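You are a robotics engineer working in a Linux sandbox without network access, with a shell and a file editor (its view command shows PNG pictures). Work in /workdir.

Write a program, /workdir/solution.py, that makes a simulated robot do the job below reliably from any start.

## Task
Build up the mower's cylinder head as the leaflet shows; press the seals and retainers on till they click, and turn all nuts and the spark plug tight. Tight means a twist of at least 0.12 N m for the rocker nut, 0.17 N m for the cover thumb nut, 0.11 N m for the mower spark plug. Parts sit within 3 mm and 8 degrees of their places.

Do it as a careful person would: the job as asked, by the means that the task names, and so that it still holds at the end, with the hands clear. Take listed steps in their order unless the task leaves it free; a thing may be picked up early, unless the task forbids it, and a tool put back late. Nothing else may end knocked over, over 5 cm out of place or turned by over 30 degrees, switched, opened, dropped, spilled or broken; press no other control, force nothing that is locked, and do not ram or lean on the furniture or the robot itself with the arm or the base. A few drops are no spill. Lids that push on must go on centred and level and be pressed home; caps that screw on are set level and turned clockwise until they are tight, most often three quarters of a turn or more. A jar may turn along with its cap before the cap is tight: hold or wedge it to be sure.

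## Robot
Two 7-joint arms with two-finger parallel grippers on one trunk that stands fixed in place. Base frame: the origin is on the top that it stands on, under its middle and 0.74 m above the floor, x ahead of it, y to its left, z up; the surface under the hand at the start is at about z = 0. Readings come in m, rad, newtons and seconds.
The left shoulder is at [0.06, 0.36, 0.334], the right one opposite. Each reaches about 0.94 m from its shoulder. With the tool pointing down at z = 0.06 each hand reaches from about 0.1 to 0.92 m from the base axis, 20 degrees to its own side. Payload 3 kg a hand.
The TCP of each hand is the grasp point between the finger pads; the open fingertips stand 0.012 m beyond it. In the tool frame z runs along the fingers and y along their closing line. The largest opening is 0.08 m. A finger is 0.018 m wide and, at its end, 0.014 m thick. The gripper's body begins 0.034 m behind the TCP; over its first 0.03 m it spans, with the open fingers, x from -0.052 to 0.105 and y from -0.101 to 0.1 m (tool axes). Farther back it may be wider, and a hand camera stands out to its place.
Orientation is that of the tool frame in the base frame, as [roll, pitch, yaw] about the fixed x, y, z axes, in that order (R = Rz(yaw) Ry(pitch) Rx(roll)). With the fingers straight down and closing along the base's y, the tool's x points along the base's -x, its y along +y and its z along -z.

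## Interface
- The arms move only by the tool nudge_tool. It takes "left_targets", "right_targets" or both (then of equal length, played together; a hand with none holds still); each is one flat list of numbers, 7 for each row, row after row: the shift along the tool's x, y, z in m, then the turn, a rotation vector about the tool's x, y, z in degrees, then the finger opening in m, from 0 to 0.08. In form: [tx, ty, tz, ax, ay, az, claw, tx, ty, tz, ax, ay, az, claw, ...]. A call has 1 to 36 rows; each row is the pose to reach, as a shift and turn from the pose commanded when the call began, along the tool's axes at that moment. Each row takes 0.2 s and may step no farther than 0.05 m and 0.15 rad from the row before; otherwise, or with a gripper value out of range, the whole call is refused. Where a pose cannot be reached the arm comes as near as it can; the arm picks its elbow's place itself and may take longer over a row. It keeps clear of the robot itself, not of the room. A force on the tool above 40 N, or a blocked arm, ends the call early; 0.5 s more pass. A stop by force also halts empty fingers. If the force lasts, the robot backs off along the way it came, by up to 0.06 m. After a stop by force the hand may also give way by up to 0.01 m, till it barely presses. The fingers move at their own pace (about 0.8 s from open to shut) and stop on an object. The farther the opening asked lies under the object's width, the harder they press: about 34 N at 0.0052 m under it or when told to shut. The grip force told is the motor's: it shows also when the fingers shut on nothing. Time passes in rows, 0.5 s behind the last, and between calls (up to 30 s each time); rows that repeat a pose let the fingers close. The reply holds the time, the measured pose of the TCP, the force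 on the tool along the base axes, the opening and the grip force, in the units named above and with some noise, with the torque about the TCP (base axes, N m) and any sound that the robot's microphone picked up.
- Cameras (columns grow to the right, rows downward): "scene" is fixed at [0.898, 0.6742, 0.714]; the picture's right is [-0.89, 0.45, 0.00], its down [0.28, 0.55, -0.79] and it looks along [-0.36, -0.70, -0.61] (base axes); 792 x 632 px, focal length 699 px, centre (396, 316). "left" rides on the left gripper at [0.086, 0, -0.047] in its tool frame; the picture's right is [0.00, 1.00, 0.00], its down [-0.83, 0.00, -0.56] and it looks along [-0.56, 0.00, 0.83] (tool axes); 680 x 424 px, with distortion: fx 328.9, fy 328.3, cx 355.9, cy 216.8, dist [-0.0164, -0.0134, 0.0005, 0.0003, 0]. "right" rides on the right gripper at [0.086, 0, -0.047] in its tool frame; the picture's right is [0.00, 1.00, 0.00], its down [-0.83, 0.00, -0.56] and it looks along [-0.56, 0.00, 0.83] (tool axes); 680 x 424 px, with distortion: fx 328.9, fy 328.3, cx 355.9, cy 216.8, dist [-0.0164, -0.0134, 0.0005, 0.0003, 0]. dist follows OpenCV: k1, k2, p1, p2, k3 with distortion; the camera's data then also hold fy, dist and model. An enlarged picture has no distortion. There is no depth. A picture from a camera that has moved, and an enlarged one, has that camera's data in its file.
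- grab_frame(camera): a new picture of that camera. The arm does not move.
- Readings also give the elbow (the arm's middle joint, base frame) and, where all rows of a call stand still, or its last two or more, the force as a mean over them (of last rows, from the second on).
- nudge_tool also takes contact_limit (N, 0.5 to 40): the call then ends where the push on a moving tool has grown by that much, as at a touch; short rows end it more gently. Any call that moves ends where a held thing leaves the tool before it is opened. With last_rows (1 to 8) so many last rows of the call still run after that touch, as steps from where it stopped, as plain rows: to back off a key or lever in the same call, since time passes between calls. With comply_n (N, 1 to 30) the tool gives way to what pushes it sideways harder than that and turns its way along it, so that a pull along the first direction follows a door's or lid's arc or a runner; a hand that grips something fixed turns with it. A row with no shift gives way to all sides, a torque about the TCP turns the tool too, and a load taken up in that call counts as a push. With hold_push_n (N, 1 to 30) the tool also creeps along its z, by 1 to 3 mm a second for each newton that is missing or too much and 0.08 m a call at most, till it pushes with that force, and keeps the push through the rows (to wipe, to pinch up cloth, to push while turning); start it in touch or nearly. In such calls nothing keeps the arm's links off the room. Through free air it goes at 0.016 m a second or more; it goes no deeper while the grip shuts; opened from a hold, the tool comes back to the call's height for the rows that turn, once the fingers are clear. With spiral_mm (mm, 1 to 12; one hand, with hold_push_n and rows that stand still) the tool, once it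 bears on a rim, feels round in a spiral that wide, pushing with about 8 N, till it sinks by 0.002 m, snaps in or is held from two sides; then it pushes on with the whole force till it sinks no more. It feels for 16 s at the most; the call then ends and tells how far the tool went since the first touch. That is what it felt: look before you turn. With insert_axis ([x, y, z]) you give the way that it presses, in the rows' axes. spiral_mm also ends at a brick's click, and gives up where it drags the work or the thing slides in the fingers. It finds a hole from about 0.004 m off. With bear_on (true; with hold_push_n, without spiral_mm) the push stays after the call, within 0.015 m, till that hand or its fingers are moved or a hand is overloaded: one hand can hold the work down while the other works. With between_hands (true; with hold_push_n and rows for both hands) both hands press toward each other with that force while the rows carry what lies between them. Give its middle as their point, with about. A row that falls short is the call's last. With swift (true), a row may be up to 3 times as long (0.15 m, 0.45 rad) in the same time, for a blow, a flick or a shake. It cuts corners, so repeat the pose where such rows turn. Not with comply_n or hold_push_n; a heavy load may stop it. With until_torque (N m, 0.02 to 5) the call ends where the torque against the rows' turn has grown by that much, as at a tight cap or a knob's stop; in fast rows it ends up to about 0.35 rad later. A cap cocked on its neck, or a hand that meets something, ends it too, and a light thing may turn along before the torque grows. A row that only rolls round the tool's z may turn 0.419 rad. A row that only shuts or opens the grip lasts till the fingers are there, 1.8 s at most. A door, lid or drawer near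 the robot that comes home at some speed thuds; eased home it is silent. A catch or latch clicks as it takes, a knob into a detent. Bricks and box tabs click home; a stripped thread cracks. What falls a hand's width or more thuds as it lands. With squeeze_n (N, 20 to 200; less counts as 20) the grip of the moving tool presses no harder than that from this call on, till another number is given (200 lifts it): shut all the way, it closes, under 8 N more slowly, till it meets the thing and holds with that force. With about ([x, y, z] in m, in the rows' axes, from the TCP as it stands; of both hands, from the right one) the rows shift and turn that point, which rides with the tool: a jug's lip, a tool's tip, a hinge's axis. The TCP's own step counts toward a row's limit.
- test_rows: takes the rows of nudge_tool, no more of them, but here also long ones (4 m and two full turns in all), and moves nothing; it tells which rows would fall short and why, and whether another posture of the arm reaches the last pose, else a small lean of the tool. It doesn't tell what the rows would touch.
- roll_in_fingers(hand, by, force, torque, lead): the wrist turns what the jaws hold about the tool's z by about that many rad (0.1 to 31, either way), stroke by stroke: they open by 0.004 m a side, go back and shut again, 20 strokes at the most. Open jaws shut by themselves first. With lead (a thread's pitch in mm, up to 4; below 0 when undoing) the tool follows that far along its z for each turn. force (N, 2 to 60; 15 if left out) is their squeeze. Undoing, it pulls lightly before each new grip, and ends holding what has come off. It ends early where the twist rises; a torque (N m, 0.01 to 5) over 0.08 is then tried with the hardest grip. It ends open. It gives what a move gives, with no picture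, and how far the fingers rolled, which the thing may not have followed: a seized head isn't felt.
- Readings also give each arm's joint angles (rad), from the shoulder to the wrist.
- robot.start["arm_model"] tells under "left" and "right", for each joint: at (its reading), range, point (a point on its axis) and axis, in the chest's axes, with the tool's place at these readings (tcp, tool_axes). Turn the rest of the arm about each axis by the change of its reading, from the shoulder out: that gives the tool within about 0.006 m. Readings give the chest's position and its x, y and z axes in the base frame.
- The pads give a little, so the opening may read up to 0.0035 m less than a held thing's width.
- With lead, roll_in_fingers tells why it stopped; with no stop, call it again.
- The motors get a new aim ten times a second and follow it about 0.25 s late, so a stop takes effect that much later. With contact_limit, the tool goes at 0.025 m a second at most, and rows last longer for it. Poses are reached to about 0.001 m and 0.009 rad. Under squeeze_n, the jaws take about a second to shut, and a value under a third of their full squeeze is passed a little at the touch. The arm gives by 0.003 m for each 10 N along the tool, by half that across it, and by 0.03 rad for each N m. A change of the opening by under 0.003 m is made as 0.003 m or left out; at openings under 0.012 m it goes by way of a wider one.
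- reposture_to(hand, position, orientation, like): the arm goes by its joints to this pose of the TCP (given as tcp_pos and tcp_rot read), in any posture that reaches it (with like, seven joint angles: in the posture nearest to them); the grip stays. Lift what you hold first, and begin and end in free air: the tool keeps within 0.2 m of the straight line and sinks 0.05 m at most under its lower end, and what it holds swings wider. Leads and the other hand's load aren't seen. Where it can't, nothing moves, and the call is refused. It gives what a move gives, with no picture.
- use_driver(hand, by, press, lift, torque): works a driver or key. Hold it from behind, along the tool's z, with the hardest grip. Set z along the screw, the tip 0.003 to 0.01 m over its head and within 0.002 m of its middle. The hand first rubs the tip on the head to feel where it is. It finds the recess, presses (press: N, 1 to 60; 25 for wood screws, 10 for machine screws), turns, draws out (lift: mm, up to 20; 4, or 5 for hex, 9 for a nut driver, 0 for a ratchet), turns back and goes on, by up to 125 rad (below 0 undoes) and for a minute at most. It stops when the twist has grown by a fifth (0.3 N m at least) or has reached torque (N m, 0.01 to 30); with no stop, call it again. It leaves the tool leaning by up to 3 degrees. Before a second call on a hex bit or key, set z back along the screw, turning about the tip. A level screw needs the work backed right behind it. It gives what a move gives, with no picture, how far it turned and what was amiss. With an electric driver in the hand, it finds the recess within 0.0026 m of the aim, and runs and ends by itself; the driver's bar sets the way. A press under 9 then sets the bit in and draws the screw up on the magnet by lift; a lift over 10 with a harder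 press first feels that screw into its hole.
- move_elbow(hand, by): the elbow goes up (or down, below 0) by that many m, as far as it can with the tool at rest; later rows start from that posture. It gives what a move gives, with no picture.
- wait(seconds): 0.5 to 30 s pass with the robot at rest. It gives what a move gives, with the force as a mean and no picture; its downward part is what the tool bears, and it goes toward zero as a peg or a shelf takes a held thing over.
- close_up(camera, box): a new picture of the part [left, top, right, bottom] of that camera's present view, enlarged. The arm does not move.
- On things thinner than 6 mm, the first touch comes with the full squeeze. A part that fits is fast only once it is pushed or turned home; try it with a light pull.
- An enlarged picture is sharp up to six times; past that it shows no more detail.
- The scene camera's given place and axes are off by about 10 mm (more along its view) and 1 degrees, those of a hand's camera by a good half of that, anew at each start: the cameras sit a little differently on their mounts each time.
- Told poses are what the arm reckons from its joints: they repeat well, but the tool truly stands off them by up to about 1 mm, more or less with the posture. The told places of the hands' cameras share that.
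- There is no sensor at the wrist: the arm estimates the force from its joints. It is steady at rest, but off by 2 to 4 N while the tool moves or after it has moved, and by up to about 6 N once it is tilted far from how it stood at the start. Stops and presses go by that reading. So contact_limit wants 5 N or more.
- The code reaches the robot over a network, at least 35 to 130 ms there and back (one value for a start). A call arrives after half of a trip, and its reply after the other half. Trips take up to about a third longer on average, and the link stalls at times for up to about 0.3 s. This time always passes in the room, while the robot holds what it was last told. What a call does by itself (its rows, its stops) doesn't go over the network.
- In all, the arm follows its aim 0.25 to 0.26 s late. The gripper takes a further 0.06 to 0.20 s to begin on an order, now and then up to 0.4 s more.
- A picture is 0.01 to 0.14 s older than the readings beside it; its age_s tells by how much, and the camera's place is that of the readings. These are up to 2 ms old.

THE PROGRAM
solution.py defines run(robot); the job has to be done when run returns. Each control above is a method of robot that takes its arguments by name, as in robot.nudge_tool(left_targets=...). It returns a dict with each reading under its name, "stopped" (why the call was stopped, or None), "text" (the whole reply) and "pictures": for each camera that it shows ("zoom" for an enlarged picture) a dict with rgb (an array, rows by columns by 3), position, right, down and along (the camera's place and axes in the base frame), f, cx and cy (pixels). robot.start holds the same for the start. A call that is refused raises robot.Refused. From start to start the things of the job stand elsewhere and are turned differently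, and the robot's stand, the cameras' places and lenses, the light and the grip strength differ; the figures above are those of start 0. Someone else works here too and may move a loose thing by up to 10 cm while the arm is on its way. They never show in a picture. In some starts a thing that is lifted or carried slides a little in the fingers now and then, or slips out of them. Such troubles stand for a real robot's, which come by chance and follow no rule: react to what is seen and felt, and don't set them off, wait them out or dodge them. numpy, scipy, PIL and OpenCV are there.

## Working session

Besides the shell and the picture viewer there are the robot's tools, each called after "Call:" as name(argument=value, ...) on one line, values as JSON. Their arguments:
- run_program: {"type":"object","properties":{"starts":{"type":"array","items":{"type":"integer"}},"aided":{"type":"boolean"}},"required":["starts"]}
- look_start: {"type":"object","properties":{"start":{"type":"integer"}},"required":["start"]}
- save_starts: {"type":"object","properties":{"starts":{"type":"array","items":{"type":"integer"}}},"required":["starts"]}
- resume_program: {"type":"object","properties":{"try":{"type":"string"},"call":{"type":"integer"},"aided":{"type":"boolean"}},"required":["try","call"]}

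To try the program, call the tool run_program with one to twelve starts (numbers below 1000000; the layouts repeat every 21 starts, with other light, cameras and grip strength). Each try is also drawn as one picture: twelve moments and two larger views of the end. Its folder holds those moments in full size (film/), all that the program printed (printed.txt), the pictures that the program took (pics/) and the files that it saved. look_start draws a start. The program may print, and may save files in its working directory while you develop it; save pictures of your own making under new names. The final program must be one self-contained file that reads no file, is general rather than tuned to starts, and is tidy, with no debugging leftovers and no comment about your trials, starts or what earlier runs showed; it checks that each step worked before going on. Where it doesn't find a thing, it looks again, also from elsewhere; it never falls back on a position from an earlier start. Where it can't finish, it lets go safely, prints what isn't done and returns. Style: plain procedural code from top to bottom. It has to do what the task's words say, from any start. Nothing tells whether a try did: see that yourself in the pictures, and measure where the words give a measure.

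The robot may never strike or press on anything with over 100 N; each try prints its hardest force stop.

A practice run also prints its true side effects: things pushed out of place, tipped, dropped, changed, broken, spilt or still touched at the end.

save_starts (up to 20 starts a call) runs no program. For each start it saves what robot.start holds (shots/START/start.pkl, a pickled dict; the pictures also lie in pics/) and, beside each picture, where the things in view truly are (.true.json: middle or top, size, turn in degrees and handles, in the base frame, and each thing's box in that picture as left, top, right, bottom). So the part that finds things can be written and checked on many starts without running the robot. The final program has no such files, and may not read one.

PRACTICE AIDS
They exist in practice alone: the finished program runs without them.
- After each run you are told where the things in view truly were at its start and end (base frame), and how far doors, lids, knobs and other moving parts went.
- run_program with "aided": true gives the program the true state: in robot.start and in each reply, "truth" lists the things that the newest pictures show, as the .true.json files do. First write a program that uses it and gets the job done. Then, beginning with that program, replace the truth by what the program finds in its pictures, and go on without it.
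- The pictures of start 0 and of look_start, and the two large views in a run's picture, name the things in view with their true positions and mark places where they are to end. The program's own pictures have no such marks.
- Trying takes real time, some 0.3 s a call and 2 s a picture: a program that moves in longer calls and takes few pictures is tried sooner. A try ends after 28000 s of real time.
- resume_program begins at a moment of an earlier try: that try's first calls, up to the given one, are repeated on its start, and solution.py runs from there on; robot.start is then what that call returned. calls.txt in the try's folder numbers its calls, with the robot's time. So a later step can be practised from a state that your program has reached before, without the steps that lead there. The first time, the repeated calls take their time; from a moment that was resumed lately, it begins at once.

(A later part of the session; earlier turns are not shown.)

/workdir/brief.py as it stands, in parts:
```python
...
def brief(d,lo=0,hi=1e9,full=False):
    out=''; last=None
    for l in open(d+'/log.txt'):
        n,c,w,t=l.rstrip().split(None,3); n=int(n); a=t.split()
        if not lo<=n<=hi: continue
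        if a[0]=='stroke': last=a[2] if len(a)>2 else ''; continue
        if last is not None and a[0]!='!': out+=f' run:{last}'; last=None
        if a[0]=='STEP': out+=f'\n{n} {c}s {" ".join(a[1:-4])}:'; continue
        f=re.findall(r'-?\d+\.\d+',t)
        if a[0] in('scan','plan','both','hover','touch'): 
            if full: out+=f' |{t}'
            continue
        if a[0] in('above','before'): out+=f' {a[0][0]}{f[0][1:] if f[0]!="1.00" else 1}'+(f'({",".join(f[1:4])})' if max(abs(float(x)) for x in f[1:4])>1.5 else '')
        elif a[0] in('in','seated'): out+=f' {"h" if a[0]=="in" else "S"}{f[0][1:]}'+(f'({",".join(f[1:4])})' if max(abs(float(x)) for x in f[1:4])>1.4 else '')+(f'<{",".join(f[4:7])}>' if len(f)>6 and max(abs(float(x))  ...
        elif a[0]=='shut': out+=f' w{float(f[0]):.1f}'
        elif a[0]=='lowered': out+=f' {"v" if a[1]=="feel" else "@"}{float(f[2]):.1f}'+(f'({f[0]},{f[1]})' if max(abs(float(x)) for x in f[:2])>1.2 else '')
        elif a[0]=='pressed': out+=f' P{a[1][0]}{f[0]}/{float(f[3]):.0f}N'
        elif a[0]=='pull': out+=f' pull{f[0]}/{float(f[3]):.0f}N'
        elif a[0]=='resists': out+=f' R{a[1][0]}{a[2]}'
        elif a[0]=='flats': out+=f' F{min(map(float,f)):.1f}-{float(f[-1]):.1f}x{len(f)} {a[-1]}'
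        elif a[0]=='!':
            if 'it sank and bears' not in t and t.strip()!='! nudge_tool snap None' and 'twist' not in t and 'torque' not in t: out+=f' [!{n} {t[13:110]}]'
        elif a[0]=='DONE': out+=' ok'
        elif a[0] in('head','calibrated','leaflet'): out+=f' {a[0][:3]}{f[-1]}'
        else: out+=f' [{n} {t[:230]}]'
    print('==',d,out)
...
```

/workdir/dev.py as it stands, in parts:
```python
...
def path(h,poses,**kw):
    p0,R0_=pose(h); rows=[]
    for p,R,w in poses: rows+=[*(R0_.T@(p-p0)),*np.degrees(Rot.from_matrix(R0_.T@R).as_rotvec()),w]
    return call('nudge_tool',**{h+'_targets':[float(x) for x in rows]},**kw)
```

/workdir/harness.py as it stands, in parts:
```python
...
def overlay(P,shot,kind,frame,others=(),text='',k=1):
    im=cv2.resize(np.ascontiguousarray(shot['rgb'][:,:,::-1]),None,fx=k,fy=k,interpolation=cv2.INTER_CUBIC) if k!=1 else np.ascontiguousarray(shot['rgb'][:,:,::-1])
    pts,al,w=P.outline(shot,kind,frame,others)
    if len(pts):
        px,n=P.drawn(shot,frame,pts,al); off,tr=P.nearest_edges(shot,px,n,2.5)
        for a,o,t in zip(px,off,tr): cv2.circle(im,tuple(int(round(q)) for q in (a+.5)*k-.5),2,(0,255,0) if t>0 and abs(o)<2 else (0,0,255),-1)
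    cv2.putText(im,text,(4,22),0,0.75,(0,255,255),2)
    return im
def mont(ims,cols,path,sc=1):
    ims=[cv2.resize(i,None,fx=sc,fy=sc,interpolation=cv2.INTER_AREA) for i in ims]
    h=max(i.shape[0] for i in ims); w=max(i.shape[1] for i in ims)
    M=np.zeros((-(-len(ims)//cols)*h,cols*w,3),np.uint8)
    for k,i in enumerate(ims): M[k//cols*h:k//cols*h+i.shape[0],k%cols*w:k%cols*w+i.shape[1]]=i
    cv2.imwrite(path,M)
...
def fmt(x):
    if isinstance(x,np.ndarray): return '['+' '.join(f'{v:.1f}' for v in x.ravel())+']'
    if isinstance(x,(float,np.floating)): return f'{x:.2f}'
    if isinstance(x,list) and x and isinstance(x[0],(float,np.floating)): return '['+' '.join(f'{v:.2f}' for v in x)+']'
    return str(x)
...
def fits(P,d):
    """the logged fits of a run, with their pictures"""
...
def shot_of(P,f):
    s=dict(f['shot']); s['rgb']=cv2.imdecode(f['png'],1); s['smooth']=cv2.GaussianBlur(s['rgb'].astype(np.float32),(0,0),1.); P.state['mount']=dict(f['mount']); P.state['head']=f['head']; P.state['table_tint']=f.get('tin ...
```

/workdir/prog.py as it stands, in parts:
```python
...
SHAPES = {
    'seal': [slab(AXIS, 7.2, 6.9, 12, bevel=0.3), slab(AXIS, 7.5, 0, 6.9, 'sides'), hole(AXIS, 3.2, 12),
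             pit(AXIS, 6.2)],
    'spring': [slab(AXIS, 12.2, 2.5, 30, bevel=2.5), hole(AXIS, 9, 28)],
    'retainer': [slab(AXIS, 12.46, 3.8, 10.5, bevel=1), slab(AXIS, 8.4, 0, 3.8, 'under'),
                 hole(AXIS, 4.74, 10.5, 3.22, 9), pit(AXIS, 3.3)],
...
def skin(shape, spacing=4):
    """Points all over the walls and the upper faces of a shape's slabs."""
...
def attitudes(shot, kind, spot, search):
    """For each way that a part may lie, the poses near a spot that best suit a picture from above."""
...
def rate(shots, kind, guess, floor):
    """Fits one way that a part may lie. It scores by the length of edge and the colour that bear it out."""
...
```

```bash
cd /workdir; python3 - <<'E'
s=open('brief.py').read()
s=s.replace("        if a[0] in('above','before')","        if a[0] in('rate','examine','search') and not full: continue\n        if a[0] in('above','before')")
open('brief.py','w').write(s)
E
python3 brief.py 027_start14 027_start16
```

```text
== runs/027_start14  hea0.97 cal0.94 cal0.95 lea0.93
49 73s retainer: a.98 b.95 w24.1 h.93 [!62 thud None] [65 dropped [503.4 114.2 185.6]] [73 examined retainer 210.99 [563.6 137.3 7.2] 0.74] [79 examined retainer 209.82 [563.4 137.3 7.2] 0.80] [79 make room seal left] a.93 b.98 w13.0 h.99 [90 put down seal [480.0 190.5 1.9] 0.00 -0.23 -145.19] [100 examined retainer 211.44 [563.4 137.4 7.2] 0.75] b.96 w23.8 h.95 [107 RECOVERED retainer [([563, 137, 50], 84.0, 0, [45, 56]), ([398, 161, 5], 113.0, 0, [0, 11])]] [107 put down retainer [580.0 115.5 1.9] 0.00 0.02 -179.97]
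112 207s pushrod: a.97 b1(-1.9,-0.3,0.0) w5.2 h.96(0.7,-1.6,0.9) [127 dropped [343.2 307.5 258.5]] a.61(1.4,-2.1,0.0) a.62(0.7,-5.0,0.0) b1(1.4,2.9,-0.0) w5.2 h.91(-1.5,1.7,-1.1) [142 RECOVERED pushrod [([334, 297, 55], 95.0, 0, [8, 102]), ([331, 337, 101], 102.0, 4, [54, 148])]] [142 put down pushrod [380.0 390.5 1.9] 0.00 8.62 -44.89]
146 252s seal: [152 examined seal 150.80 [479.3 190.8 7.9] 0.25] b.97 w13.8 h.92 [!162 thud None] [165 dropped [503.5 180.8 129.0]] [173 examined seal 112.06 [435.9 274.8 8.0] 179.10] [179 examined seal 88.62 [436.0 274.5 8.2] 177.56] w13.9 [186 put down seal [474.8 262.6 15.3] 96.99 -127.99 30.16] [196 examined seal 125.71 [487.9 275.0 8.1] 178.02] w14.1 [203 put down seal [474.9 262.5 15.3] 98.37 -129.37 30.07] [214 examined seal 97.76 [477.5 261.5 9.4] 91.13] w14.1 [220 put down seal [431.7 241.4 10.3] 20.48 75.14 28.01] [231 examined seal 145.59 [429.0 240.6 7.9] 0.16] b.95 w13.8 h.94 [240 RECOVERED seal [([429, 240, 51], -26.0, 0, [45, 56]), ([613, 237, 6], 65.0, 0, [0, 12])]] [240 put down seal [430.0 240.5 1.9] 0.00 0.14 -60.19]
244 430s plate: a1 b.85 w5.5 h.80 [!257 thud None] [260 dropped [602.0 17.8 140.6]] [268 examined plate 775.64 [696.2 166.2 11.7] 1.19] [274 examined plate 836.79 [696.3 166.2 11.7] 1.01] b.85 w5.5 h.86 [281 RECOVERED plate [([696, 166, 55], 153.0, 0, [45, 65])]] [281 put down plate [605.0 40.5 1.9] 0.00 0.16 -162.20]
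285 503s rocker: a1 b.85 w20.8 h.94 [!297 thud None] [300 dropped [530.9 281.7 185.4]] [308 examined rocker 297.13 [567.6 362.3 11.7] 2.22] [314 examined rocker 305.42 [567.5 362.1 11.6] 0.82] b.85 w20.8 h.83 [322 RECOVERED rocker [([562, 309, 10], 80.0, 0, [0, 19]), ([567, 362, 54], 82.0, 1, [44, 64])]] [322 put down rocker [580.0 390.5 1.9] 0.00 0.06 -7.60]
326 570s plug: a.95 b.85 w11.8 h.84(0.5,1.5,0.7) [!338 thud None] [341 dropped [426.1 199.8 220.1]] a.28 [352 examined plug 27.07 [434.6 336.8 12.6] 92.22] [358 examined plug 40.45 [434.7 336.6 12.4] 91.86] w10.8 [365 put down plug [325.6 391.1 29.1] 0.00 -50.09 -75.30] v-1.7 [371 elbow [0.12 0.17 0.59] [0.09 0.30 0.65]] a.95 b.87 w11.7 h.82 [381 RECOVERED plug []] [381 put down plug [326.8 390.0 29.7] 0.00 34.95 85.08] v-0.1
385 665s spring: a1 b.79 w23.6 h.68 [!397 thud None] [400 dropped [570.8 241.9 145.6]] [408 examined spring 57.52 [663.5 165.9 14.9] 86.51] [414 examined spring 57.49 [664.2 163.4 14.7] 92.88] w24.2 [420 put down spring [606.0 192.7 4.5] 8.38 -42.86 -114.25] [430 examined spring 105.76 [605.0 190.4 16.4] 0.19] b.81(1.7,-0.8,0.5) w23.1 h.79 [439 RECOVERED spring [([605, 189, 60], -96.0, 0, [45, 75]), ([535, 152, 15], 104.0, 0, [0, 30])]] [439 put down spring [605.0 190.5 1.9] 0.00 0.06 -59.70]
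443 761s thumb nut: a.50 b.79 w21.8 h.87 [!455 thud None] [458 dropped [414.4 -39.6 203.8]] [467 examined thumb nut -156.44 [429.6 343.4 13.0] 85.06] [469 elbow [0.02 0.24 0.63] [0.00 0.29 0.65]] [475 examined thumb nut 28.23 [603.3 -130.5 13.1] 77.40] [481 examined thumb nut 28.95 [603.3 -130.4 13.4] 76.20] [481 make room cover right] a.95 b1 w25.4 h.91 [491 put down cover [605.0 -334.9 0.6] 0.00 -0.00 51.20] [501 examined thumb nut 45.21 [603.4 -130.2 13.4] 76.11] w21.8 [507 put down thumb nut [605.0 -134.9 0.6] 0.01 48.03 -44.38] [517 examined thumb nut 45.87 [604.9 -133.2 16.9] 0.29] b.87 w21.8 h.93 [526 RECOVERED thumb nut [([604, -133, 61], 45.0, 0, [45, 77])]] [526 put down thumb nut [605.0 -134.9 0.6] 0.00 0.04 69.71]
530 910s rocker nut: a.84 b.77 w16.7 h.74 [!544 thud None] [547 dropped [407.2 463.6 137.7]] [555 examined rocker nut 60.33 [432.4 474.4 10.9] 93.72] [561 examined rocker nut 69.08 [432.5 474.1 10.9] 93.54] [561 make room rocker nut left] [567 examined rocker nut 67.02 [432.1 474.5 11.0] 94.16] w16.9 [573 put down rocker nut [434.5 493.7 10.6] 39.66 94.33 34.98] [583 examined rocker nut 87.53 [439.2 493.9 9.4] 0.34] b.86 w17.2 h.72 [591 RECOVERED rocker nut [([507, 353, 8], 68.0, 0, [0, 15]), ([439, 493, 52], 131.0, 0, [45, 60])]] [591 put down rocker nut [430.0 490.5 1.9] 0.00 -0.18 14.94]
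== runs/027_start16  hea0.96 cal0.96 cal0.96 lea0.94
49 72s spring: a1 b.82 w23.9 h.70 [!63 thud None] [66 dropped [563.5 133.8 126.5]] [74 examined spring 87.23 [568.1 83.8 15.4] 0.86] [80 examined spring 35.18 [568.1 83.7 15.2] 1.39] b.83 w23.6 h.62 [89 RECOVERED spring [([570, 84, 61], 102.0, 1, [46, 76]), ([583, 127, 12], 14.0, 90, [-5, 29])]] [89 put down spring [580.0 90.3 1.1] 0.00 -0.16 -69.87]
93 150s plug: a.93 b.86 w11.8 h.90 [107 dropped [418.2 210.2 219.7]] a.94 a.94 b.91 w11.8 h.93 [120 RECOVERED plug []] [120 put down plug [405.1 248.8 26.9] 0.00 35.02 10.00] v0.1
124 189s pushrod: a.98 b.99(-2.3,0.4,0.0) w4.9 h.98 [!135 thud, thud None] [138 dropped [427.8 35.0 258.2]] a.40(2.5,0.7,-0.0) [149 examined pushrod 247.57 [458.7 59.9 8.8] 84.38] [155 examined pushrod 266.49 [458.8 60.1 9.0] 84.16] [155 TROUBLE there is no way to get hold of the pushrod]
157 252s rocker: a1 b.96 w20.5 h.90 [!169 thud None] [172 dropped [463.2 370.5 136.3]] [180 examined rocker 308.35 [447.0 427.7 10.8] 1.28] [186 examined rocker 310.48 [447.0 427.5 10.9] 2.35] b.98 w20.5 h.88 [193 RECOVERED rocker [([623, 222, 10], 68.0, 0, [0, 19]), ([447, 428, 54], 7.0, 1, [44, 63])]] [193 put down rocker [455.0 415.3 1.1] 0.00 0.06 -82.60]
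197 321s plate: a.84 b.89 w5.3 h.87 [!211 thud None] [214 dropped [661.2 -32.9 110.6]] [223 examined plate 824.00 [617.3 -109.6 10.6] 0.38] [230 examined plate 636.77 [617.4 -109.7 10.8] 0.39] [230 make room plate right] [232 elbow [-0.02 0.47 0.63] [-0.02 0.42 0.65]] [238 examined plate 800.82 [617.7 -109.7 10.5] 0.41] b.86 w5.3 h.91 [245 put down plate [605.0 -84.7 0.6] 0.00 29.89 14.95] [256 examined plate 736.50 [605.6 -84.2 10.7] 0.09] b.88 w5.3 h.84 [264 RECOVERED plate [([605, -84, 54], 106.0, 0, [44, 64])]] [264 put down plate [605.0 -84.7 1.1] 0.00 0.04 -164.53]
268 448s thumb nut: a.53 b.98 w21.7 h.72(-0.2,-0.3,2.1) [!281 thud None] [284 dropped [633.4 -206.3 122.9]] [292 examined thumb nut 134.57 [672.8 -92.4 11.4] 79.17] [298 examined thumb nut 87.97 [672.9 -92.4 12.3] 75.36] w21.7 [304 put down thumb nut [605.0 15.2 0.6] 0.27 47.34 -22.97] [314 examined thumb nut 96.88 [605.5 15.0 17.6] 0.37] b.86 w21.7 h.89 [321 RECOVERED thumb nut [([545, -149, 16], 58.0, 0, [0, 32])]] [321 put down thumb nut [605.0 15.3 0.6] 0.00 0.07 79.67]
325 548s retainer: a1 b.97 w23.2 h.88 [!340 thud None] [343 dropped [475.2 129.1 115.8]] [351 examined retainer -118.95 [416.8 185.3 54.0] 96.13] [357 examined retainer 100.36 [452.4 111.7 6.5] 0.80] [363 examined retainer 165.58 [452.6 112.0 6.5] 1.01] [363 make room retainer left] [369 examined retainer 208.39 [452.8 111.7 6.5] 0.65] b.97 w23.2 h.97 [376 put down retainer [480.0 140.3 1.1] 0.00 14.71 -55.31] [386 examined retainer 185.95 [480.1 140.3 6.5] 1.06] b.97 w22.8 h.99 [393 RECOVERED retainer [([507, 82, 5], 108.0, 0, [0, 11]), ([480, 141, 50], -12.0, 0, [44, 55])]] [393 put down retainer [505.0 140.3 1.1] 0.00 0.33 -50.00]
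397 697s seal: [399 elbow [0.20 0.18 0.56] [0.22 0.25 0.60]] a1 b.96 w14.1 h.84 [!411 thud None] [414 dropped [489.4 196.7 122.3]] [422 examined seal 101.80 [514.8 164.3 8.6] 90.83] [424 elbow [0.20 0.17 0.55] [0.23 0.26 0.60]] [429 examined seal 79.72 [514.6 163.8 8.6] 90.23] [429 make room retainer left] [435 examined retainer 213.83 [506.0 140.3 6.5] 1.14] b.99 w22.8 h.97 [443 put down retainer [480.0 290.3 1.1] 0.00 0.30 -165.00] [454 examined seal 84.80 [514.6 164.4 8.6] 90.51] w14.1 [461 put down seal [556.5 291.5 8.6] 19.97 74.64 37.74] [471 examined seal 103.70 [556.5 290.9 7.2] 0.59] b.96 w13.7 h.91 [480 RECOVERED seal [([635, 101, 6], 111.0, 0, [0, 12]), ([556, 292, 51], -158.0, 0, [45, 57])]] [480 put down seal [555.0 290.3 1.1] 0.00 -0.41 35.12]
484 847s rocker nut: [486 elbow [0.27 0.48 0.56] [0.25 0.40 0.60]] a.86 b.74 w16.7 h.82 [!500 thud None] [503 dropped [539.3 271.7 119.0]] [507 elbow [0.22 0.24 0.59] [0.22 0.31 0.61]] [512 examined rocker nut 61.85 [512.5 344.6 9.7] 90.16] [514 elbow [0.22 0.25 0.60] [0.22 0.30 0.61]] [519 examined rocker nut 65.92 [512.3 344.6 9.7] 90.35] w16.7 [525 put down rocker nut [505.5 341.4 7.1] 7.26 -40.33 -112.85] [531 elbow [0.22 0.18 0.55] [0.22 0.31 0.62]] [536 examined rocker nut 68.60 [506.5 342.2 8.7] 0.65] b.04 [538 TROUBLE the rocker nut is no longer where it was] [546 examined rocker nut -216.33 [501.0 329.3 8.6] 0.00] a.77 [555 examined rocker nut 78.17 [335.8 184.3 8.7] 0.70] b.80 w16.7 h.75 [562 RECOVERED rocker nut [([587, 392, 8], -22.0, 0, [0, 15]), ([335, 184, 53], 126.0, 1, [45, 60])]] [562 put down rocker nut [480.0 190.3 1.1] 0.00 -0.14 -170.08]
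```

```bash
cd /workdir; sleep 1; python3 brief.py 027_start17 027_start19
```

```text
== runs/027_start17  hea0.96 cal0.95 cal0.95 lea0.95
49 76s plug: a.93 b.85 w12.1 h.88 [63 dropped [390.6 211.5 219.9]] a.92 a.90 b.85 w12.1 h.88 [77 RECOVERED plug []] [77 put down plug [373.7 249.5 27.5] 0.00 35.34 40.15] v2.6 v2.6 @1.5(-0.5,-2.0)
83 144s thumb nut: a.46 b.73 w21.7 h.87 [!97 thud None] [100 dropped [577.3 -111.0 111.9]] [108 examined thumb nut 141.61 [597.3 -137.1 10.7] 80.92] [114 examined thumb nut 73.40 [597.0 -137.5 11.4] 78.25] [114 make room thumb nut right] a.49 [123 examined thumb nut 124.87 [615.9 -114.1 16.4] 0.28] b.02(-0.3,-1.6,-0.0) [125 TROUBLE the thumb nut is no longer where it was] [133 examined thumb nut -117.35 [597.8 -131.3 16.1] 0.36] [139 examined thumb nut 108.32 [597.4 -137.8 11.0] 82.45] [139 make room thumb nut right] [145 examined thumb nut 91.17 [597.4 -137.8 11.1] 83.53] [150 TROUBLE something is in the way of the thumb nut] [158 examined thumb nut 93.33 [597.5 -138.0 11.3] 82.29] [158 make room thumb nut right] [164 examined thumb nut 119.46 [597.2 -137.3 10.9] 80.63] [169 TROUBLE something is in the way of the thumb nut] [177 examined thumb nut 103.64 [597.1 -137.2 10.5] 82.13] [177 make room thumb nut right] [183 examined thumb nut 94.15 [597.5 -137.9 11.0] 82.56] [!186 None stopped in row 1 (right hand): the force on the tool passed its limit at 40 N (the readings ] [188 TROUBLE something is in the way of the thumb nut]
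190 348s retainer: [192 elbow [0.05 -0.17 0.60] [0.00 -0.29 0.65]] a1 b.96 w23.9 h.38(0.1,0.8,3.9) [!203 None stopped in row 1 (left hand): the held thing left the tool; the commanded pose is now the me] [206 dropped [477.8 143.3 72.1]] [214 examined retainer 120.30 [453.8 130.9 5.3] 179.91] [220 examined retainer 159.23 [453.6 131.7 5.5] 179.15] w23.2 [226 put down retainer [610.5 266.7 20.4] 109.00 163.67 14.72] [237 examined retainer 175.39 [590.9 261.1 5.4] 179.53] w23.2 [!245 None stopped in row 3 (left hand): the held thing left the tool; the commanded pose is now the me] [245 TROUBLE the retainer is not in the hand] [252 elbow [0.35 -0.37 0.49] [0.35 -0.37 0.49]] [257 examined retainer -27.86 [675.7 -38.7 13.2] 91.65] [259 elbow [-0.01 -0.58 0.57] [-0.01 -0.39 0.65]] [265 examined retainer 110.53 [584.7 261.7 5.3] 179.87] [271 examined retainer 188.22 [584.2 261.5 5.3] 179.94] w23.6 [277 put down retainer [502.2 345.0 19.1] 97.44 152.11 120.21] [288 examined retainer 163.44 [489.4 353.0 5.4] 1.04] b.96 w23.9 h.94 [295 RECOVERED retainer [([513, 72, 5], 82.0, 0, [0, 11]), ([490, 353, 50], -172.0, 0, [45, 56])]] [295 put down retainer [480.0 365.3 0.0] 0.00 0.09 -50.53]
299 553s pushrod: a.98(1.7,-0.0,0.1) b.95(-2.2,-0.5,0.1) w5.6 h.94(0.6,-1.1,1.6) [315 dropped [399.2 174.2 258.2]] a.58(0.8,-4.5,0.0) a.71 b.94 w5.6 h.91 [329 RECOVERED pushrod [([411, 164, 55], 114.0, 4, [8, 102]), ([396, 199, 100], 114.0, 3, [53, 147])]] [329 put down pushrod [394.6 201.5 9.0] 0.00 0.77 -69.74] v0.4
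333 600s spring: a1 b.81 w23.2 h.69 [348 dropped [537.7 141.2 132.9]] [356 examined spring 39.63 [587.1 144.5 12.4] 89.99] [358 elbow [0.27 0.19 0.53] [0.28 0.25 0.55]] [363 examined spring 32.19 [586.6 144.4 13.1] 86.35] [363 make room rocker nut left] a.87 b.72 w17.0 h.80 [374 put down rocker nut [605.0 240.3 0.0] 0.00 0.29 -4.60] [384 examined spring 36.41 [586.7 144.5 12.5] 88.64] w24.2 [392 put down spring [580.0 165.3 4.0] 0.03 60.62 -43.85] [!393 thud stopped in row 26 (left hand): the held thing left the tool; the commanded pose is now the m] [393 TROUBLE the left arm did not get to its place] [403 examined spring 62.65 [584.4 57.8 12.9] 87.18] [409 examined spring 64.47 [584.7 57.2 12.5] 88.76] w24.2 [418 put down spring [581.5 65.8 4.5] 5.78 -41.34 -162.55] [430 examined spring 67.28 [581.2 65.3 15.4] 0.10] b.90 w23.2 h.86 [437 RECOVERED spring [([665, 38, 15], 76.0, 0, [0, 30]), ([580, 65, 60], 180.0, 180, [45, 75])]] [437 put down spring [580.0 65.3 0.0] 0.00 -0.02 -70.23]
441 802s rocker nut: [443 elbow [0.28 0.21 0.52] [0.29 0.28 0.56]] [448 examined rocker nut 86.23 [605.0 239.3 7.6] 0.46] b.76 w17.0 [!454 None stopped in row 3 (left hand): the held thing left the tool; the commanded pose is now the me] [454 TROUBLE the rocker nut is not in the hand]
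456 828s seal: a1 b.96 w13.9 h.92 [!467 thud None] [470 dropped [586.6 126.6 186.4]] [478 examined seal 114.40 [652.1 178.4 6.1] 0.30] [484 examined seal 100.54 [652.2 178.2 6.1] 0.15] b.99 w13.9 h.89 [491 RECOVERED seal []] [491 put down seal [605.0 190.3 0.0] 0.00 0.27 -59.91]
495 888s plate: a.94 b.86 w5.6 h.84 [!508 thud None] [511 dropped [582.4 -25.0 131.5]] [512 TROUBLE the left arm did not get to its place] [514 elbow [-0.02 0.52 0.61] [-0.02 0.42 0.65]] a.97 [532 examined plate 796.95 [616.9 12.0 9.5] 0.34] b.89 w5.6 h.89 [539 RECOVERED plate [([617, 12, 54], -175.0, 0, [45, 64])]] [539 put down plate [555.0 -209.7 0.0] 0.00 0.21 -84.60] [!540 thud stopped in row 9 (left hand): the held thing left the tool; the commanded pose is now the me] [540 TROUBLE the left arm did not get to its place] [551 examined plate 761.56 [585.9 -177.3 10.4] 0.04] [558 examined plate 711.25 [586.1 -177.1 9.8] 0.75] b.92 w5.6 h.84 [566 RECOVERED plate [([586, -177, 55], 72.0, 0, [45, 64])]] [566 put down plate [530.0 -234.7 0.0] 0.00 0.43 -17.66]
570 1018s rocker: a1 b.96 w20.8 h.92 [!582 thud None] [585 dropped [596.6 352.0 126.5]] [593 examined rocker 329.69 [564.6 297.7 9.1] 178.13] [599 examined rocker 299.46 [564.5 297.9 9.4] 177.72] w68.8 [605 put down rocker [573.7 371.7 18.7] 96.22 153.78 148.28] [616 examined rocker 302.78 [562.0 373.8 9.9] 1.37] b.94 w21.1 h.89 [623 RECOVERED rocker [([549, 229, 10], 56.0, 0, [0, 19]), ([563, 373, 54], 150.0, 0, [45, 64])]] [623 put down rocker [555.0 365.3 0.0] 0.00 -0.16 -119.90]
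627 1130s gasket: a1 b.88 w10.9 h.85 [!639 thud None] [642 dropped [398.7 -284.0 183.5]] [646 examined gasket 321.77 [316.6 -377.1 13.2] 4.57] [650 examined gasket 866.76 [316.3 -375.4 17.8] 0.14] b.86 w10.9 h.86 [658 RECOVERED gasket [([316, -376, 63], 110.0, 1, [61, 66])]] [658 put down gasket [405.0 -535.0 0.0] 0.00 0.06 155.39]
== runs/027_start19  hea0.95 cal0.94 cal0.94 lea0.95
49 76s plate: a.83 b.90 w5.3 h.90 [!60 thud None] [63 dropped [556.8 -26.5 193.6]] [71 examined plate 798.14 [636.2 -4.7 9.9] 0.29] [77 examined plate 794.02 [636.0 -4.8 9.9] 0.25] b.92 w5.3 h.90 [85 RECOVERED plate [([635, -4, 54], 90.0, 0, [45, 64])]] [85 put down plate [605.0 -34.9 0.5] 0.00 -0.08 -44.79]
89 144s plug: a.94 b.84 w12.0 h.82 [!100 thud None] [103 dropped [494.6 -18.6 220.7]] a.27 [114 examined plug -38.15 [430.1 115.6 11.6] 87.25] [120 examined plug -717.87 [385.7 229.9 52.1] 89.74] [127 examined plug -77.56 [308.9 -211.2 12.3] 91.51] [135 examined plug -115.84 [426.3 96.0 12.1] 89.44] [151 examined plug 13.73 [429.8 115.6 11.2] 88.86] [157 examined plug -47.06 [430.0 115.8 12.0] 86.11] [173 examined plug -18.64 [429.8 115.7 11.3] 88.32] [179 examined plug -86.53 [430.4 107.0 11.2] 92.12] [186 examined plug -245.66 [351.1 -271.1 12.3] 86.72] [194 examined plug -277.46 [410.2 107.0 50.9] 89.80] [210 examined plug -500.55 [530.7 275.1 10.6] 93.22] [216 examined plug -415.36 [533.0 277.1 10.9] 90.20] [222 examined plug 4.72 [430.0 115.6 10.9] 90.36] [228 examined plug -20.62 [430.0 115.4 11.2] 88.59] [230 elbow [-0.02 0.45 0.64] [-0.01 0.38 0.65]] [245 examined plug -479.62 [533.3 279.3 11.4] 87.93] [251 examined plug -452.37 [533.0 280.0 12.3] 85.38] [257 examined plug 46.50 [429.8 115.6 11.0] 89.61] [263 examined plug -4.26 [430.0 115.6 10.9] 90.58] [263 TROUBLE no plug is to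 be found]
265 504s rocker nut: [267 elbow [0.24 0.22 0.57] [0.24 0.28 0.59]] a.82 b.81 w16.5 h.76 [!279 thud None] [282 dropped [551.6 305.4 127.0]] [290 examined rocker nut 100.43 [555.7 321.4 8.1] 179.24] [292 elbow [0.25 0.23 0.56] [0.25 0.29 0.59]] [297 examined rocker nut 92.92 [555.8 321.2 8.0] 179.72] w16.5 [303 put down rocker nut [562.3 342.1 17.1] 97.60 152.27 14.78] [313 examined rocker nut 53.95 [554.2 337.1 9.2] 90.94] w17.1 [319 put down rocker nut [555.9 340.4 8.0] 5.65 62.92 20.30] [329 examined rocker nut 71.97 [554.8 339.7 8.1] 0.95] b.86 w17.1 h.77 [336 RECOVERED rocker nut [([521, 255, 8], 100.0, 0, [0, 15]), ([553, 339, 52], 37.0, 0, [45, 60])]] [336 put down rocker nut [555.0 340.1 0.5] 0.00 -0.03 -49.89]
340 642s seal: a1 b.96 w13.7 h.89 [!351 thud None] [354 dropped [472.8 52.4 185.5]] [362 examined seal 82.45 [530.3 108.0 6.5] 0.16] [368 examined seal 141.93 [530.5 108.0 6.5] 0.12] b.96 w14.0 h.88 [376 RECOVERED seal [([623, 57, 6], 91.0, 0, [0, 12]), ([530, 108, 52], 117.0, 1, [46, 58])]] [376 put down seal [555.0 115.1 0.5] 0.00 0.05 -50.00]
380 706s thumb nut: a.48 b.97 w21.8 h.86 [!394 thud None] [397 dropped [484.5 -201.6 204.2]] [406 examined thumb nut -99.78 [430.9 131.2 17.1] 0.42] [413 examined thumb nut 112.81 [509.7 -223.1 17.0] 0.06] [419 examined thumb nut 116.62 [509.7 -223.1 17.0] 0.07] b.97 w21.6 h.90 [426 RECOVERED thumb nut [([509, -223, 61], 83.0, 1, [45, 77])]] [426 put down thumb nut [505.0 -234.9 1.0] 0.00 -0.17 59.91]
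430 791s pushrod: a.97(1.4,1.8,0.1) b.94(-1.9,-0.4,-0.0) w5.0 h.93(0.9,-4.2,-1.6)<-2.6,-0.8,0.0> [445 dropped [400.7 155.6 258.7]] a.08 [456 examined pushrod -29.08 [414.5 159.5 22.4] 65.97] [462 examined pushrod 93.00 [410.4 159.7 43.9] 89.58] [468 examined pushrod 94.43 [409.6 160.1 43.9] 90.39] [!474 None stopped in row 1 (left hand): the held thing left the tool; the commanded pose is now the me] w0.0 [474 TROUBLE the fingers did not close on the pushrod] a.43(2.6,0.2,-0.0) [487 examined pushrod 245.59 [456.5 138.9 12.8] 78.64] [493 examined pushrod 254.44 [456.4 138.8 12.7] 78.65] w5.0 [500 put down pushrod [395.6 176.3 7.0] 0.00 -51.56 -179.50] v-0.1 a.97(1.6,1.0,0.0) b.95 w5.3 h.91(0.7,-1.8,1.2) [517 RECOVERED pushrod [([389, 135, 55], 81.0, 0, [8, 102]), ([395, 176, 100], -39.0, 180, [53, 147])]] [517 put down pushrod [395.9 176.4 8.5] 0.00 1.23 -75.09] v1.0
521 967s spring: a1 b.85 w23.8 h.72 [!533 thud None] [536 dropped [576.4 67.7 143.8]] [544 examined spring 92.52 [583.0 57.3 13.8] 84.95] [550 examined spring 79.05 [583.2 57.4 13.6] 85.99] w23.8 [557 put down spring [605.0 115.1 1.8] 0.06 58.09 50.78] [568 examined spring 104.99 [605.3 114.3 15.3] 0.51] b.83 w23.2 h.84 [575 RECOVERED spring [([443, 62, 15], 118.0, 0, [0, 30]), ([605, 114, 61], 105.0, 180, [46, 76])]] [575 put down spring [605.0 115.1 0.5] 0.00 -0.40 -24.99]
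579 1072s rocker: [581 elbow [0.20 0.25 0.61] [0.20 0.29 0.62]] a1 b.97 w20.7 h.94 [!593 thud None] [596 dropped [469.1 336.0 135.4]] [604 examined rocker 292.78 [380.9 354.6 8.8] 177.02] [606 elbow [0.11 0.47 0.64] [0.11 0.40 0.65]] [611 examined rocker 306.85 [380.8 354.7 8.8] 176.76] w68.6 [619 put down rocker [380.9 373.2 18.6] 95.79 153.35 71.03] [630 examined rocker 297.51 [389.9 385.2 10.2] 1.28] b.91 w21.0 h.82 [638 RECOVERED rocker [([584, 234, 10], 84.0, 0, [0, 19]), ([389, 385, 55], -114.0, 0, [45, 65])]] [638 put down rocker [380.0 390.1 0.5] 0.00 0.02 -24.22]
642 1194s retainer: [644 elbow [0.23 0.14 0.51] [0.25 0.26 0.58]] a1 b.99 w23.2 h.93 [!655 thud None] [658 dropped [548.8 180.6 119.0]] [666 examined retainer 158.31 [553.8 191.2 5.8] 179.67] [672 examined retainer 159.68 [553.8 191.1 5.7] 179.89] w23.8 [678 put down retainer [610.5 290.1 19.3] 97.37 152.03 -0.00] [688 examined retainer 124.61 [607.2 290.2 12.9] 90.03] w23.8 [695 put down retainer [605.8 290.9 7.1] 8.83 61.90 45.19] [705 examined retainer 134.78 [608.9 293.9 5.7] 0.09] b.95 w23.0 h.96 [714 RECOVERED retainer [([482, 108, 5], 82.0, 0, [0, 11]), ([608, 294, 51], 26.0, 1, [45, 56])]] [714 put down retainer [605.0 290.1 0.5] 0.00 0.16 -95.29]
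718 1331s gasket: [720 elbow [-0.02 0.52 0.61] [-0.02 0.43 0.64]] a1 b.90 w10.9 h.92 [736 dropped [456.3 -205.2 184.2]] [744 examined gasket 1310.85 [401.5 -245.6 18.9] 0.53] [750 examined gasket 1253.23 [401.5 -245.4 18.9] 0.38] b.77(-0.1,-0.6,2.1) w10.9 [!756 None stopped in row 2 (right hand): the held thing left the tool; the commanded pose is now the m] [756 TROUBLE the gasket is not in the hand] [766 examined gasket 456.40 [392.8 -241.9 8.2] 0.18] [773 examined gasket 1254.55 [402.0 -245.5 18.8] 0.44] b.77(-0.4,-0.4,2.4) w10.9 [!779 None stopped in row 2 (right hand): the held thing left the tool; the commanded pose is now the m] [779 TROUBLE the gasket is not in the hand] [789 examined gasket -9.97 [393.2 -242.9 10.8] 2.05] [796 examined gasket 434.83 [405.2 -245.7 18.6] 7.82] [802 examined gasket 1169.30 [404.5 -245.3 18.7] 0.33] b.85 w10.9 h.88 [810 RECOVERED gasket [([405, -245, 64], 96.0, 0, [61, 66])]] [810 put down gasket [405.0 -434.9 1.0] 0.00 0.35 141.23]
```

```bash
cd /workdir; cat > t23.py <<'E'
"""re-rates the logged examinations; shows chosen ones"""
import harness,pickle,sys,numpy as np,glob,os,re
P=harness.load(); S=P.state; P.note=P.seen=lambda *a:0
def load():
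    if os.path.exists('E27.pkl'): return pickle.load(open('E27.pkl','rb'))
    E=[]
    for d in sorted(glob.glob('runs/027_*')):
        F=[f for f in harness.fits(P,d) if f['tag']=='examine']; G=[]
        for f in F:
            if G and f['kind']==G[-1][0]['kind'] and np.allclose(f['frame'],G[-1][0]['frame']) and f['shot']['call']-G[-1][-1]['shot']['call']<5 and len(G[-1])<3: G[-1].append(f)
            else: G.append([f])
        E+=G
    pickle.dump(E,open('E27.pkl','wb')); return E
def run(g,log=None):
    shots=[harness.shot_of(P,f) for f in g]; f=g[0]; kind=f['kind']; spot=f['frame'][:3,3]
    P.obstacles=lambda *a: f['others']
    size=np.linalg.norm(P.skin(P.SHAPES[kind])-P.skin(P.SHAPES[kind]).mean(0),axis=1).max()
    if log is not None: P.note=lambda *a: log.append(a)
    R=[P.rate(shots,kind,q,spot[2]) for q in P.attitudes(shots[0],kind,spot,10+.4*size)]
    return shots,R
if __name__=='__main__':
    E=load(); IM=[]
    for a in sys.argv[1:]:
        d,c=a.split(':'); g=[g for g in E if g[0]['dir'].endswith(d) and g[-1]['shot']['call']==int(c)][0]; log=[]
        shots,R=run(g,log); [print(a,*[harness.fmt(x) for x in l]) for l in log]
        sc,b=max(R,key=lambda r:r[0])
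        IM+=[harness.overlay(P,s,b['kind'],b['pose'],[o for o in g[0]['others'] if o['kind']!=b['kind']],f'{a} {sc:.0f}') for s in shots]+[np.zeros((4,4,3),np.uint8)]*(3-len(shots))
    harness.mont(IM,3,'pics/a.png',.9)
E
python3 t23.py 19:114 19:157 14:352 16:155
```

```text
19:114   rate 87.25 0.42 0.86 -1.63 705.01 -38.15
19:114   rate 92.12 0.25 0.41 1.38 709.15 -253.46
19:157   rate 86.11 0.43 0.89 -2.07 747.85 -47.06
19:157   rate 90.28 0.28 0.87 3.22 712.28 -191.02
14:352   rate 92.22 0.48 0.91 0.45 838.82 27.07
14:352   rate 93.97 0.27 0.65 -2.88 770.40 -223.78
16:155   rate 95.84 0.91 0.85 -1.17 566.58 262.03
16:155   rate 84.16 0.91 0.85 -1.01 576.97 266.49
16:155   rate 83.84 0.90 0.85 -1.02 580.72 263.33
16:155   rate 95.83 0.91 0.84 -0.93 568.52 262.35
```

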